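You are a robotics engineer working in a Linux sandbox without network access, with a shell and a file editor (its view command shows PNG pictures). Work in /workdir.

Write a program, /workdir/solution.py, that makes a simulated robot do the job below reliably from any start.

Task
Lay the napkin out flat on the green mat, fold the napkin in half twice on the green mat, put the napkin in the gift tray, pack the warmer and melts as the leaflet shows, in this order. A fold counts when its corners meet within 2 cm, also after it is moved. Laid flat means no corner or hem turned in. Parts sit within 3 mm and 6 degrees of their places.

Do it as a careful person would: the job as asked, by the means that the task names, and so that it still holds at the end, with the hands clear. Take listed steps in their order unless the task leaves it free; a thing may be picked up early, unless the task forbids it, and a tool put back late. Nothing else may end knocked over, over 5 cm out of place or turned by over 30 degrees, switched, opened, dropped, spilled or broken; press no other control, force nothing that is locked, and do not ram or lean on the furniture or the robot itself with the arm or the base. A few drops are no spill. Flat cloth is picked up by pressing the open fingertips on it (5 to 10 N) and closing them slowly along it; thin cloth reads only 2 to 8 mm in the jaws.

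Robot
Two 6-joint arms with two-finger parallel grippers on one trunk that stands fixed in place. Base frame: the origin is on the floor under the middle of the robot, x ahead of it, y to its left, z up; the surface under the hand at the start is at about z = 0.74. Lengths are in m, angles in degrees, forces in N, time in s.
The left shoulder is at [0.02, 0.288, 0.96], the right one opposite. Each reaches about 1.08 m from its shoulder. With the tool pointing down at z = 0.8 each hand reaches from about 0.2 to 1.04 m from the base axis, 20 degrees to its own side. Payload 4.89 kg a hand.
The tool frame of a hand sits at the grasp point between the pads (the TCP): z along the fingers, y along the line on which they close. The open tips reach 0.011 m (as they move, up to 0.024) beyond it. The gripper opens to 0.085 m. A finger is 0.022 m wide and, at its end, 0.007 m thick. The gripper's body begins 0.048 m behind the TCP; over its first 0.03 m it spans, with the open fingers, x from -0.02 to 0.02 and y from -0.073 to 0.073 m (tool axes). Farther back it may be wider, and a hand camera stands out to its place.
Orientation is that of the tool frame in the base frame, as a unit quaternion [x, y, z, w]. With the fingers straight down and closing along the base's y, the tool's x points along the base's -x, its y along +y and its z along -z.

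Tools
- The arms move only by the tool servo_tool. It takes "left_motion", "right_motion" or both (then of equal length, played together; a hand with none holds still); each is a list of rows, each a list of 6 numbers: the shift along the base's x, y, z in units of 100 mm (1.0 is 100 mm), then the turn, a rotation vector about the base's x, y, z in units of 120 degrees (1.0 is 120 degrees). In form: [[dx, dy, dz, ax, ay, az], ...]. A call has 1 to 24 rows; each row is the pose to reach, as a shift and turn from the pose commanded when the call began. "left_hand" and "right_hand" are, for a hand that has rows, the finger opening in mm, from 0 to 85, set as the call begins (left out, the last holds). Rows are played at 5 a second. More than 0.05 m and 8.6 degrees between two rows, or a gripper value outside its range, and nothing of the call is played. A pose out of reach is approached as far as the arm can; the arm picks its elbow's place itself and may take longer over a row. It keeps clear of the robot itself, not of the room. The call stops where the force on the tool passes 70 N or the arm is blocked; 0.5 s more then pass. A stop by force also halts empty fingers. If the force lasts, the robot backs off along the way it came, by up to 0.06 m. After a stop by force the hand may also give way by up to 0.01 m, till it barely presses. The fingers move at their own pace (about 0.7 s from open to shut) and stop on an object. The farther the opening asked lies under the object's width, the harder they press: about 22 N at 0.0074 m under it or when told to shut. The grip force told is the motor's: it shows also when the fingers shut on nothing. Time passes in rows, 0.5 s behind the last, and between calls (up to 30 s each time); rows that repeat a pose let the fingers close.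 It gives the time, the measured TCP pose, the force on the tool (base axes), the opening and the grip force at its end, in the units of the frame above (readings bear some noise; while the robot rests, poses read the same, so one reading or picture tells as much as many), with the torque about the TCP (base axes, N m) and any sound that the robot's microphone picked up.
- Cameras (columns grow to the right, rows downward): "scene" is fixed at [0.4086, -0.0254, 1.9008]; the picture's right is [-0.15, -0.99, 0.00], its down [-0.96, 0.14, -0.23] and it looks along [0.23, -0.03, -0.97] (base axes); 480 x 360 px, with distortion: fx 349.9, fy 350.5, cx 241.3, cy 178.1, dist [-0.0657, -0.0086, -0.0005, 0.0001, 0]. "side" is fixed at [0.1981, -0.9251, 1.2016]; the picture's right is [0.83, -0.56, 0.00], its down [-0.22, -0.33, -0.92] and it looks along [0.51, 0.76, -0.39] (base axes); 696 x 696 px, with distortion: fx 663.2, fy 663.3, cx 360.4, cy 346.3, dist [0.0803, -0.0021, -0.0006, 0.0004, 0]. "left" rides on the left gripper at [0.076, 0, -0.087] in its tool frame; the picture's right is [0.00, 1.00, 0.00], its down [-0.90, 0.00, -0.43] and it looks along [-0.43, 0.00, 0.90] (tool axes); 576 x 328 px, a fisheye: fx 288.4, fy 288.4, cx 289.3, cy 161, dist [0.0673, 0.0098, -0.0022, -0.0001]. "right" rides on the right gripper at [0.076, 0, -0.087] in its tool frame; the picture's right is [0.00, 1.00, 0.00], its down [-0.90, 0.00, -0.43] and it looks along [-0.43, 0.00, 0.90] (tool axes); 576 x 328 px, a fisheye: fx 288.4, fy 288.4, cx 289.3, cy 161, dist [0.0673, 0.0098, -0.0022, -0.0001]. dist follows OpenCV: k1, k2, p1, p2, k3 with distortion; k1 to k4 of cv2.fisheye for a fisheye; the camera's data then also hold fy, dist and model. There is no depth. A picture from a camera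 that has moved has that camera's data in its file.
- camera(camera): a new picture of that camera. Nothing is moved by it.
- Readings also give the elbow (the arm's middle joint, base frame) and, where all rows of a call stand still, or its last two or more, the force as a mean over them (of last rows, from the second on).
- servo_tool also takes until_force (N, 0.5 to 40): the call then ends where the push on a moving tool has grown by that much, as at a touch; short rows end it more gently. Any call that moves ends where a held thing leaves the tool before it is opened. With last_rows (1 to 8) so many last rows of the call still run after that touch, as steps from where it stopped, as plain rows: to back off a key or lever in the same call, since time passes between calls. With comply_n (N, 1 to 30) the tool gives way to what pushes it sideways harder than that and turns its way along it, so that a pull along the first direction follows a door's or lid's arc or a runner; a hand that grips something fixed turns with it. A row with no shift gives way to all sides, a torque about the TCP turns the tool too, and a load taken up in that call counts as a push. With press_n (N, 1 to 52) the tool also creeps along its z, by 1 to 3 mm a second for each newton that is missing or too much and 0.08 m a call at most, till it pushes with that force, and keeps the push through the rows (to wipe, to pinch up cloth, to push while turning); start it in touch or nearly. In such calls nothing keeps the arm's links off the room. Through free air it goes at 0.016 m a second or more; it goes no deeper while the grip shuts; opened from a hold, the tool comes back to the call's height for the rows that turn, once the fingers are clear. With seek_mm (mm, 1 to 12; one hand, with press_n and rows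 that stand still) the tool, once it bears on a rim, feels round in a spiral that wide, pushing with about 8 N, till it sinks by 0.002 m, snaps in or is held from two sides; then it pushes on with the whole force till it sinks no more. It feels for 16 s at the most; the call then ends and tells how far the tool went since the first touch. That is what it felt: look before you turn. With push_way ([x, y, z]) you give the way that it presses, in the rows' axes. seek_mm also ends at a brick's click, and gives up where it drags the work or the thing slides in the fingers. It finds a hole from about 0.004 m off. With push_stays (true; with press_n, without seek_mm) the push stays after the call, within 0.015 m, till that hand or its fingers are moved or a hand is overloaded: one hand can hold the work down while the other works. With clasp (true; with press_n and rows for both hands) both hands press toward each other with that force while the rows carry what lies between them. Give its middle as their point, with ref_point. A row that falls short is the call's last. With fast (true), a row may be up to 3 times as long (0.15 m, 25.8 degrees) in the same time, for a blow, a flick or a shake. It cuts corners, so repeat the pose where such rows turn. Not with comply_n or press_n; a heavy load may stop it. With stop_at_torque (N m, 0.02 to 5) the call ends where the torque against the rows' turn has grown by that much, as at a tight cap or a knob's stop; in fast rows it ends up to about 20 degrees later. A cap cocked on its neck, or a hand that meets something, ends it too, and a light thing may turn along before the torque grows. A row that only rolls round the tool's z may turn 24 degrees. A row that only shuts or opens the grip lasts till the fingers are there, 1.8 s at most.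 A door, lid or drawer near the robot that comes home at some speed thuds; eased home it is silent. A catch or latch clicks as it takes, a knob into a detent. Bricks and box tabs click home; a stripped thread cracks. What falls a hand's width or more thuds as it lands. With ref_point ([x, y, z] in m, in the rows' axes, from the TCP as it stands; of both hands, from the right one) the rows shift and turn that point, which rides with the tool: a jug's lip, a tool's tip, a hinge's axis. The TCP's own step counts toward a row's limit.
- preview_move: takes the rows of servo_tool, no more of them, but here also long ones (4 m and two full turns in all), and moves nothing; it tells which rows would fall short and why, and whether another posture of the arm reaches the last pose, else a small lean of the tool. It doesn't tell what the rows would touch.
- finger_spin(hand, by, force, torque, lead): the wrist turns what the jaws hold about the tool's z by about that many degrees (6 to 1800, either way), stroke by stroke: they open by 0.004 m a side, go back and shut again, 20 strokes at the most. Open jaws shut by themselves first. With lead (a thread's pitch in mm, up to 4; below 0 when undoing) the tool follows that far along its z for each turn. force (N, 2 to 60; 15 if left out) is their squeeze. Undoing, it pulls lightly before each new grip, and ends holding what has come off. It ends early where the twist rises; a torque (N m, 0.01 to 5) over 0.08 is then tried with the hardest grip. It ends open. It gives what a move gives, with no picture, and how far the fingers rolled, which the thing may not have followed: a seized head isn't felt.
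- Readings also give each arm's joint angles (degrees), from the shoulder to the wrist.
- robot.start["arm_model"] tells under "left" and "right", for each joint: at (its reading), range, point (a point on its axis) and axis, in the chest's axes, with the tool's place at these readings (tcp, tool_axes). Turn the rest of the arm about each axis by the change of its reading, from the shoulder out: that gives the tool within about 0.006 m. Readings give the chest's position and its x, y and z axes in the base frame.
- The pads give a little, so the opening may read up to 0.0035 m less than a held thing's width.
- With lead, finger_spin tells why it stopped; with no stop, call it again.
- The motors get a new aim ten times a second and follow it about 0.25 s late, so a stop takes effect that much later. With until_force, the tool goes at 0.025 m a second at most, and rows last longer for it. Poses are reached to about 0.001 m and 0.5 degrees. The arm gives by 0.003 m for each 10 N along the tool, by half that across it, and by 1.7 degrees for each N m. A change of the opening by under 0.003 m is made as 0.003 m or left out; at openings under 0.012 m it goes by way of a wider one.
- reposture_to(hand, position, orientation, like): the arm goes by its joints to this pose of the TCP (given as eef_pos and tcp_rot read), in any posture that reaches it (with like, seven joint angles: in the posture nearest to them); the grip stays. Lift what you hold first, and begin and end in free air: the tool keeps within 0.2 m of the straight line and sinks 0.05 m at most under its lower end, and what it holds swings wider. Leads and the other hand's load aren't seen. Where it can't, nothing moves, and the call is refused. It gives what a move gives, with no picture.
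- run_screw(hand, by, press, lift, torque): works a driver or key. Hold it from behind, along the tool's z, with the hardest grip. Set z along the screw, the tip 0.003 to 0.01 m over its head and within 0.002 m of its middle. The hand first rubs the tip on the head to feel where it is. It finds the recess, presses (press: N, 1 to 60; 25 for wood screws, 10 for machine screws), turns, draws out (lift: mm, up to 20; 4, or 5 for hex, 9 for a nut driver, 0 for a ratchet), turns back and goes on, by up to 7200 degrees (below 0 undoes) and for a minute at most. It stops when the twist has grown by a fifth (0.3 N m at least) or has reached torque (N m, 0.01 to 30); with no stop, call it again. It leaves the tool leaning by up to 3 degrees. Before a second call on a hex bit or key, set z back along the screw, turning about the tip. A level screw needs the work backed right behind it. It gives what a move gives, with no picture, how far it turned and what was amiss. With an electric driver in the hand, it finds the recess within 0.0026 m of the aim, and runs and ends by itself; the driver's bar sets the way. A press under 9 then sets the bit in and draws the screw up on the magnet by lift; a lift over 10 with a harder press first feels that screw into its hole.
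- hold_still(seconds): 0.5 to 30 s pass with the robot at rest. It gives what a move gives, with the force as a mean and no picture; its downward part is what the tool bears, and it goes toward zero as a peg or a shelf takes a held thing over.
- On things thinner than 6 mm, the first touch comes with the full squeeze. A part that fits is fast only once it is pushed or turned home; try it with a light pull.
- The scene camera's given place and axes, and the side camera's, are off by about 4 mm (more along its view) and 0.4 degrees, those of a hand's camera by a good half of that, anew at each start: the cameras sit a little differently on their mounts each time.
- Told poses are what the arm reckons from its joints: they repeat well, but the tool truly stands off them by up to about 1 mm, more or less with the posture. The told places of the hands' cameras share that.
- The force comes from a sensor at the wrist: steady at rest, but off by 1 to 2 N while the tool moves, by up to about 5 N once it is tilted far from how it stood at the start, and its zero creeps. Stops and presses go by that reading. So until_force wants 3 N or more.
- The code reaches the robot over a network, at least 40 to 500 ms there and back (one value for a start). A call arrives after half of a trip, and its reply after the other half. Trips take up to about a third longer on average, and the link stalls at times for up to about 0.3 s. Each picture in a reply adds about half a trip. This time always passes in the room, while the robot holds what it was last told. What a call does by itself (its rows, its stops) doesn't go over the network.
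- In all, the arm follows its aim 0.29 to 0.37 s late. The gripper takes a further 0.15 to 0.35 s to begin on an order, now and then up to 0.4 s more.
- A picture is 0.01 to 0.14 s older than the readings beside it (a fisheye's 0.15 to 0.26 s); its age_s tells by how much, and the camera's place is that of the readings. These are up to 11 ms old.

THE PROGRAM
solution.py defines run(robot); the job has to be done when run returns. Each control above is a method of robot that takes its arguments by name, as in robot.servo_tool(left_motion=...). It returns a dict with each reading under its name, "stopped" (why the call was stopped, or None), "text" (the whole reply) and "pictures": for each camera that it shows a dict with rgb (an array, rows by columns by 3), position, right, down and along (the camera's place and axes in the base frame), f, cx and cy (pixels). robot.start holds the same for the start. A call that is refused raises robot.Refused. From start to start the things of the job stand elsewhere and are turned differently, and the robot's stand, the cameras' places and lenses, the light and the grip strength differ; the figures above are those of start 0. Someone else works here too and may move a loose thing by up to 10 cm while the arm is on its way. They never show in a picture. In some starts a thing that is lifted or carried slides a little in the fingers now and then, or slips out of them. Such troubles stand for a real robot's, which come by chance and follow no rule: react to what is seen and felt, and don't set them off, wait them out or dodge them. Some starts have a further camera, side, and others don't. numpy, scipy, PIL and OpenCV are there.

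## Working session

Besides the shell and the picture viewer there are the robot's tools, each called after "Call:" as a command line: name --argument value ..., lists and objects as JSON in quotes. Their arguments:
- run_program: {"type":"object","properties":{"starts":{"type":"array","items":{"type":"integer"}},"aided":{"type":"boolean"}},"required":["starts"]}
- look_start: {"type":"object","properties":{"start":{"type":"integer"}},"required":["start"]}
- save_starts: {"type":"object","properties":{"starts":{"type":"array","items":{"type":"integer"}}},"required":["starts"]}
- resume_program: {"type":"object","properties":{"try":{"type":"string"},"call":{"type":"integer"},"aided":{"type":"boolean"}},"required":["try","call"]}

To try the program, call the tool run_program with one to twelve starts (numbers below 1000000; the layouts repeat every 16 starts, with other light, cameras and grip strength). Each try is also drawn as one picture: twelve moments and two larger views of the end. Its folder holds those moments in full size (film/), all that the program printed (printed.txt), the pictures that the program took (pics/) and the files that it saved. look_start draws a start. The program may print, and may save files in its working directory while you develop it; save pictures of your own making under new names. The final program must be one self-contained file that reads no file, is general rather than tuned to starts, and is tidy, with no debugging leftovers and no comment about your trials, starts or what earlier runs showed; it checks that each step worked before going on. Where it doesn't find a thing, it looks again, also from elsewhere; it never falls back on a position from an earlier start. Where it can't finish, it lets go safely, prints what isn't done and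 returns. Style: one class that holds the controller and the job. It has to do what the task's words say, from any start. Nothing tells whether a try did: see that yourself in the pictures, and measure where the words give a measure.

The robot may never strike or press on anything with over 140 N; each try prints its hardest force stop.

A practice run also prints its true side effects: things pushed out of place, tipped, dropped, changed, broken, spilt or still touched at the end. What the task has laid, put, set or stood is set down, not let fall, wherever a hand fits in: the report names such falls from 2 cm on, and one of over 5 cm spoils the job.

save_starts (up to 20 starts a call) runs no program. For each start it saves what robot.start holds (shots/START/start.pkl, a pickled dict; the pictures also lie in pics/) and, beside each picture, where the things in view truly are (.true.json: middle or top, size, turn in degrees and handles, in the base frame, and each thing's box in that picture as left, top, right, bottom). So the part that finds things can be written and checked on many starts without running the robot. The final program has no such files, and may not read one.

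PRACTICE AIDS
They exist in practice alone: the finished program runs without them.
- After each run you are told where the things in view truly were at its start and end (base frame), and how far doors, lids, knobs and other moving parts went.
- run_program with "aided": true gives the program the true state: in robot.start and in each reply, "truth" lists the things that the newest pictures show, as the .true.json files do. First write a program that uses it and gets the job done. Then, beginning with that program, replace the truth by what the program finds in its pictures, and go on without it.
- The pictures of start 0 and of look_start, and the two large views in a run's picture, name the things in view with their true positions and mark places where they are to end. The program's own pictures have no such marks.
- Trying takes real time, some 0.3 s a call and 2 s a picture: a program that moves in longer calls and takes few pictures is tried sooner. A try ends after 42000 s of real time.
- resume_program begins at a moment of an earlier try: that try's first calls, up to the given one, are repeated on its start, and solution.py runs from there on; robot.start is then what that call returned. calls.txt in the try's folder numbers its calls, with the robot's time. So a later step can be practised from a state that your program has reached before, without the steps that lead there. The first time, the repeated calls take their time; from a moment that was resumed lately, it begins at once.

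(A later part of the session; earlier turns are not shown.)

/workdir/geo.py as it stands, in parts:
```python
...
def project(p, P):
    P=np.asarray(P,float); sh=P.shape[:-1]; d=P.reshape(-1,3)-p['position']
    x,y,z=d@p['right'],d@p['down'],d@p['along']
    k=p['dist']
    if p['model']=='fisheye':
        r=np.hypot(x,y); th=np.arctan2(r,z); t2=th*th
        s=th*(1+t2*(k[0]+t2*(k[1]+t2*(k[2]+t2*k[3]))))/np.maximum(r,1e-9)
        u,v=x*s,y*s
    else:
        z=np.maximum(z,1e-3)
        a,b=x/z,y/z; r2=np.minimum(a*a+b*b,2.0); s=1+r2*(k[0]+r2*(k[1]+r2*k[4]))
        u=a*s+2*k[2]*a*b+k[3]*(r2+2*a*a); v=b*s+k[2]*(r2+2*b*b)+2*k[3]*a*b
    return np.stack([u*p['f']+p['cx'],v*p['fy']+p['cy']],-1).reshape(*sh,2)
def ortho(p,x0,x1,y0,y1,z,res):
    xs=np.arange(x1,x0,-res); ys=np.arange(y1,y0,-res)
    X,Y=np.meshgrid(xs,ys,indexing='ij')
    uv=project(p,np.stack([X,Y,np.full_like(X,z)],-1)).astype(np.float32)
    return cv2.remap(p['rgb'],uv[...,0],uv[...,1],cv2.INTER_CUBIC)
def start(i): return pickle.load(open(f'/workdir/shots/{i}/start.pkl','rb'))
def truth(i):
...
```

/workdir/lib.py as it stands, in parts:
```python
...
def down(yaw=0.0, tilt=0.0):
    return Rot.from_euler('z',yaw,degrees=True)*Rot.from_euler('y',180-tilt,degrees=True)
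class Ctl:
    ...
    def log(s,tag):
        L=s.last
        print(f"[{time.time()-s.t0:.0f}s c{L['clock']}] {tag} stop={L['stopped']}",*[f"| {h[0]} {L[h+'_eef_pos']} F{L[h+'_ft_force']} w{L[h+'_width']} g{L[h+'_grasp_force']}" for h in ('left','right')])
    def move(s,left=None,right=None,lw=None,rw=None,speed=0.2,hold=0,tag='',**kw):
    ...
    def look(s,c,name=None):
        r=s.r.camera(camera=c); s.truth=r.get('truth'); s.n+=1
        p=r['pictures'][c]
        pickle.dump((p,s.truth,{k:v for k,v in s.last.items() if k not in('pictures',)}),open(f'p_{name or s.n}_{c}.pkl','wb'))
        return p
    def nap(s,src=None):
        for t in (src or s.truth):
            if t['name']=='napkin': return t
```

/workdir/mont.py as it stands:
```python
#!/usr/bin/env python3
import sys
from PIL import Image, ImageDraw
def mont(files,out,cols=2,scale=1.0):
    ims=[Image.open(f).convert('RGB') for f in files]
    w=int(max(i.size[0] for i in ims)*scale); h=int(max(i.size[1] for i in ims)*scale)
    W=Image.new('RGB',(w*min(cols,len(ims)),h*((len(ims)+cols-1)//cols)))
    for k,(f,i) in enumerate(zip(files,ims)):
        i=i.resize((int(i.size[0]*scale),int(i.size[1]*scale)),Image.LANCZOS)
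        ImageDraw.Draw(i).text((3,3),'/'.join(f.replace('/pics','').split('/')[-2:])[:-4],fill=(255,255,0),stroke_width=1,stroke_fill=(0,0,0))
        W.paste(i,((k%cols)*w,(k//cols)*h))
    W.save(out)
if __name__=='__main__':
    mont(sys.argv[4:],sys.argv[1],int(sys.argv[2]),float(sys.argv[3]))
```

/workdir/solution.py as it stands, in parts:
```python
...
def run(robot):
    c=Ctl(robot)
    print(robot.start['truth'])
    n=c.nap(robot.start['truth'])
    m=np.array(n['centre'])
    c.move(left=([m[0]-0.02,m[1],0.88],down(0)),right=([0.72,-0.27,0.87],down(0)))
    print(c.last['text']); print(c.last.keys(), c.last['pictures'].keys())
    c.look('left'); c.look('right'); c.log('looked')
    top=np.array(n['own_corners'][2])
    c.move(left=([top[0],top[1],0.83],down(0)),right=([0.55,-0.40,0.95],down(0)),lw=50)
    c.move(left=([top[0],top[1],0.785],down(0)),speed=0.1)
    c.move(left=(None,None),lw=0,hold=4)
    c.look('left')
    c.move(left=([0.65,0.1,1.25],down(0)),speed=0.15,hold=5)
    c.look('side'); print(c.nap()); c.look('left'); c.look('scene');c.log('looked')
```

View /workdir/v/a.png

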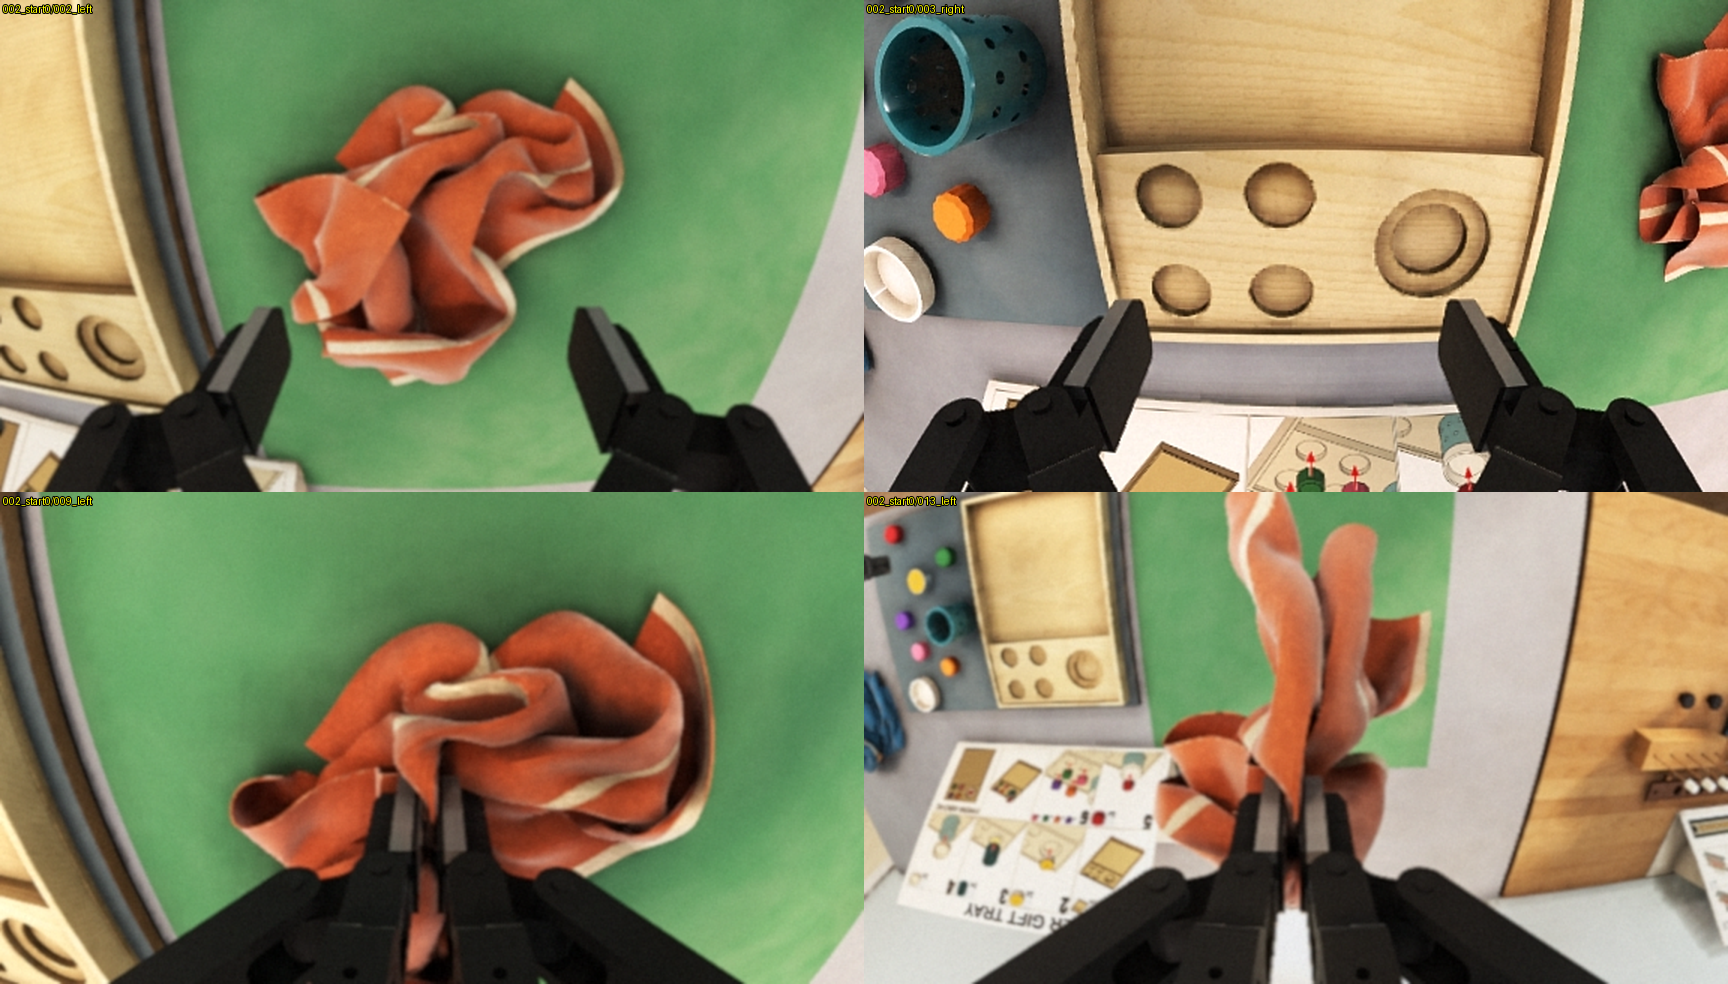

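View /workdir/runs/002_start0/pics/012_side.png

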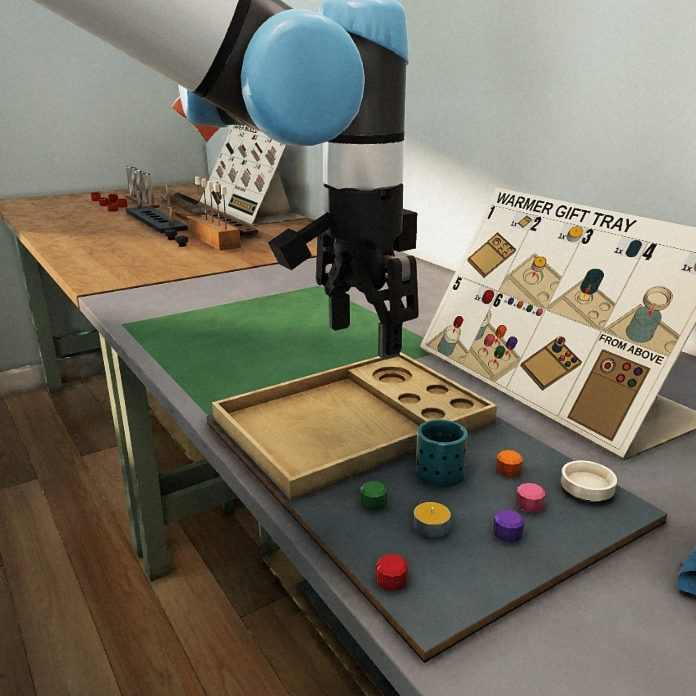

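```bash
cd /workdir; python3 - <<'E'
from geo import *
from PIL import Image
W=Image.new('RGB',(1600,1600))
for i in range(16):
    s=start(i); T=truth(i); n=T['napkin']; c=np.array(n['centre']); p=s['pictures']['left']
    im=ortho(p,c[0]-.16,c[0]+.16,c[1]-.16,c[1]+.16,0.76,0.0008).copy()
    for q in n['own_corners']:
        q=np.array(q); d=q-p['position']; g=p['position']+d*(0.76-p['position'][2])/d[2]
        u,v=int((c[1]+.16-g[1])/.0008),int((c[0]+.16-g[0])/.0008)
        cv2.circle(im,(u,v),7,(0,255,255),1); cv2.putText(im,f'{(q[2]-.74)*1000:.0f}',(u+8,v),0,0.45,(0,0,255),1)
    W.paste(Image.fromarray(im),((i%4)*400,(i//4)*400))
W.save('v/a.png')
E
```

```text
(no output)
```

View /workdir/v/a.png

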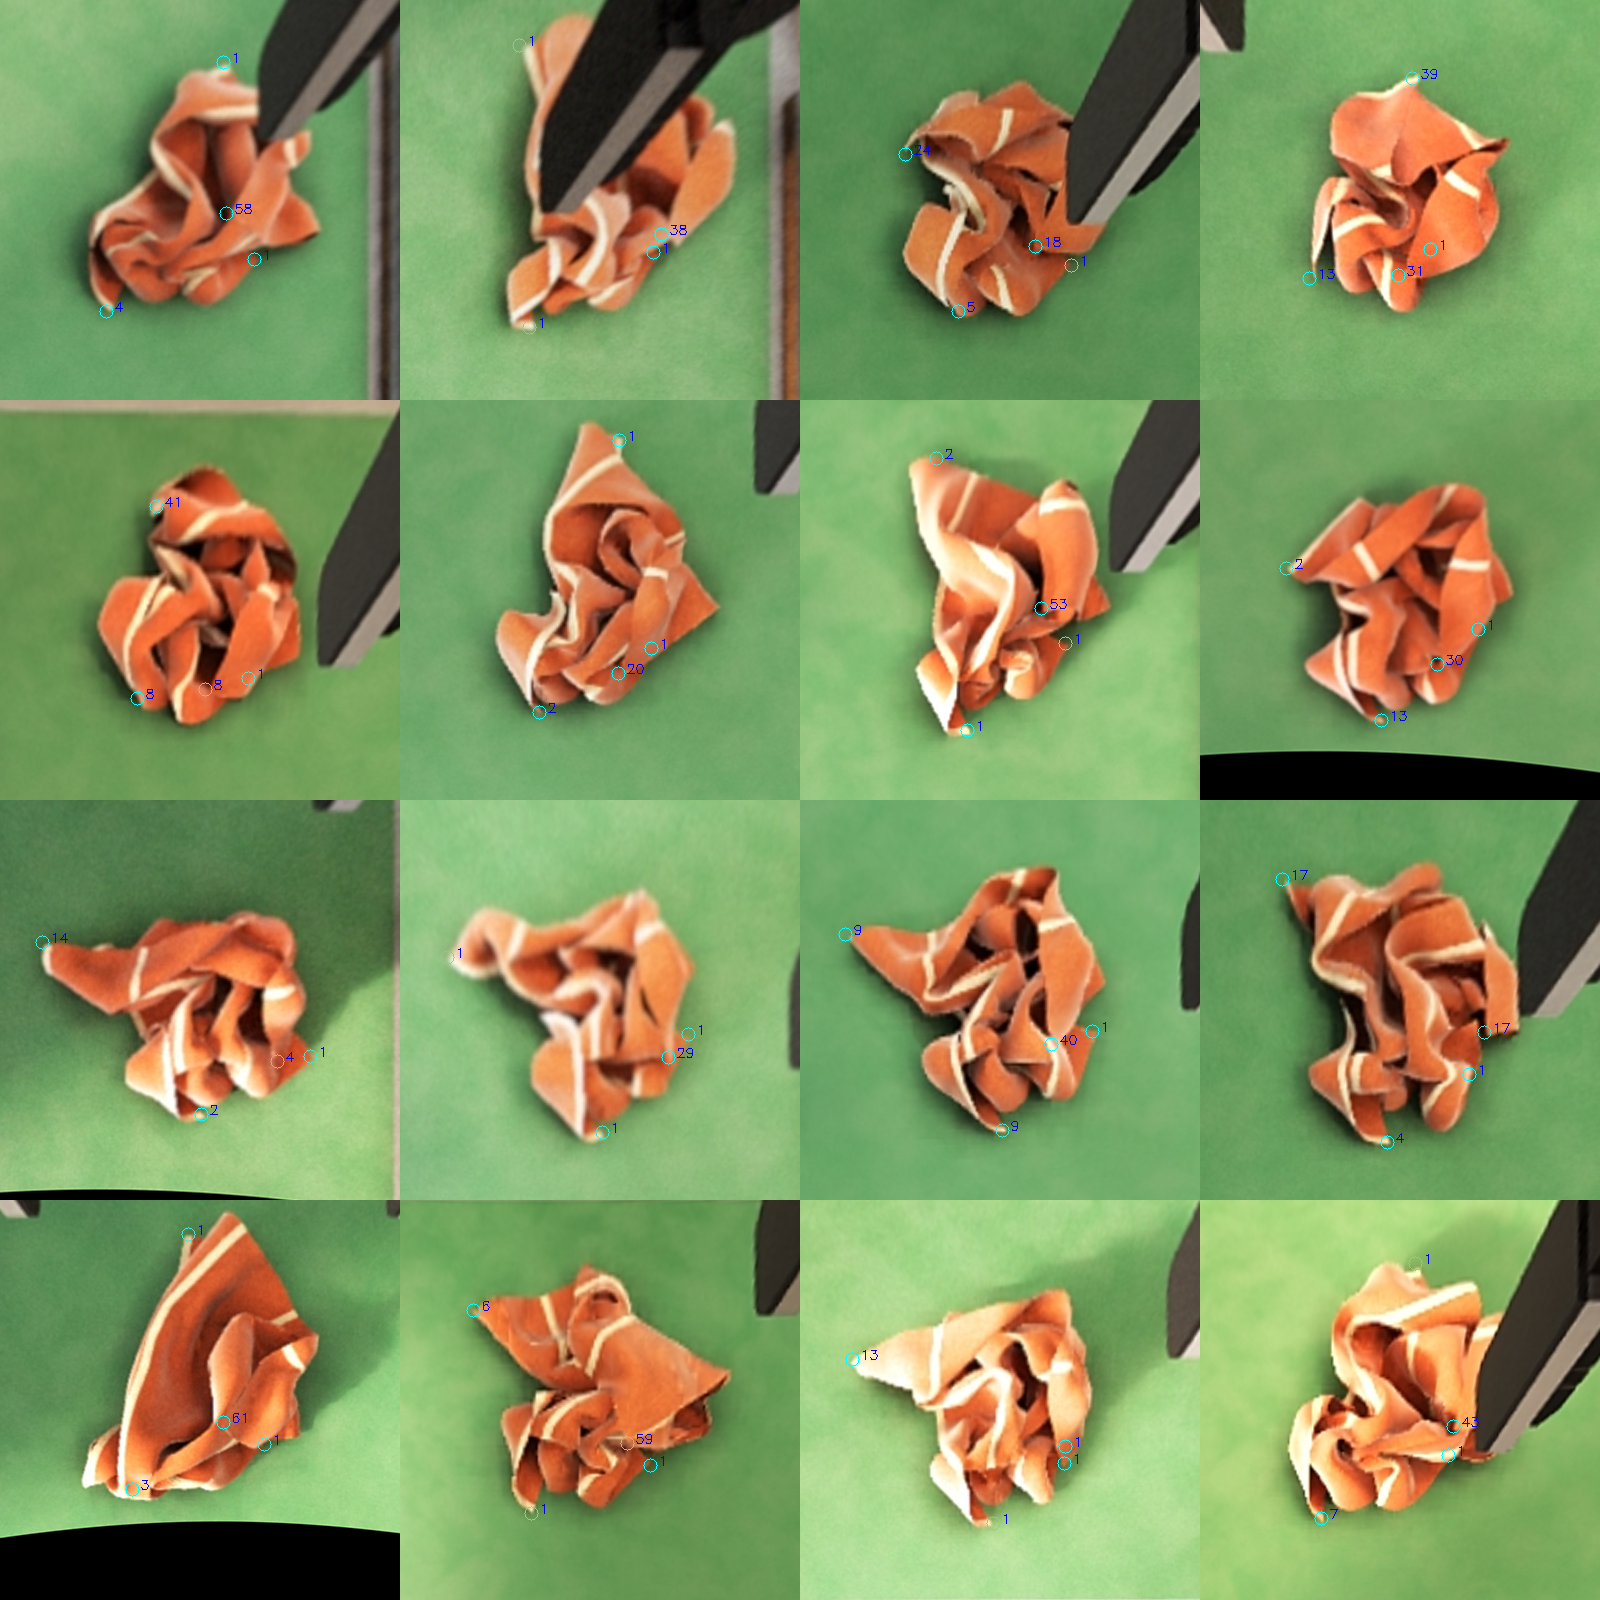

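```bash
cd /workdir
cat lib.py > solution.py; cat >> solution.py <<'E'
def run(robot):
    c=Ctl(robot)
    T=robot.start['truth']; n=c.nap(T); mat=np.array([t for t in T if t['name']=='green mat'][0]['top'])
    m=np.array(n['centre']); K=np.array(n['own_corners'])
    k=K[np.argmax(np.linalg.norm((K-m)[:,:2],axis=1)-2*np.maximum(K[:,2]-0.755,0))]
    d=(m-k)[:2]; d/=np.linalg.norm(d); g=k[:2]+0.015*d
    yaw=(np.degrees(np.arctan2(d[1],d[0]))+90)%180-90
    H=np.array([mat[0]-0.12,mat[1]-0.1,1.24])
    view=H+[-0.15,-0.27,-0.12]
    c.move(left=([*g,0.82],down(yaw)),right=(view,down(60,55)),lw=40,speed=0.25)
    c.look('left','pre')
    c.move(left=([*g,0.763],None),speed=0.1)
    c.move(left=(None,None),hold=2,press_n=6,tag='press')
    c.move(left=(None,None),lw=0,press_n=6,tag='shut'); print(c.last['text'][:300])
    c.look('left','shut')
    c.move(left=(H,down(0)),speed=0.25,hold=3)
    c.look('right','hang'); c.look('side','hang'); print(c.nap())
    c.move(left=(H,down(90)),speed=0.25,hold=2)
    c.look('right','hang2'); print(c.nap())
    c.move(left=(H+[0,-0.05,-0.10],None),right=(view+[0,-0.1,0.05],None),speed=0.25)
    c.move(left=([H[0]+0.05,H[1]+0.30,0.78],None),speed=0.22)
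    c.move(left=(None,None),lw=50)
    c.move(left=([mat[0]-0.05,mat[1],1.05],down(0)),lw=85,speed=0.25)
    c.look('left','laid'); print(c.nap()); c.log('end')
E
```

```text
(no output)
```

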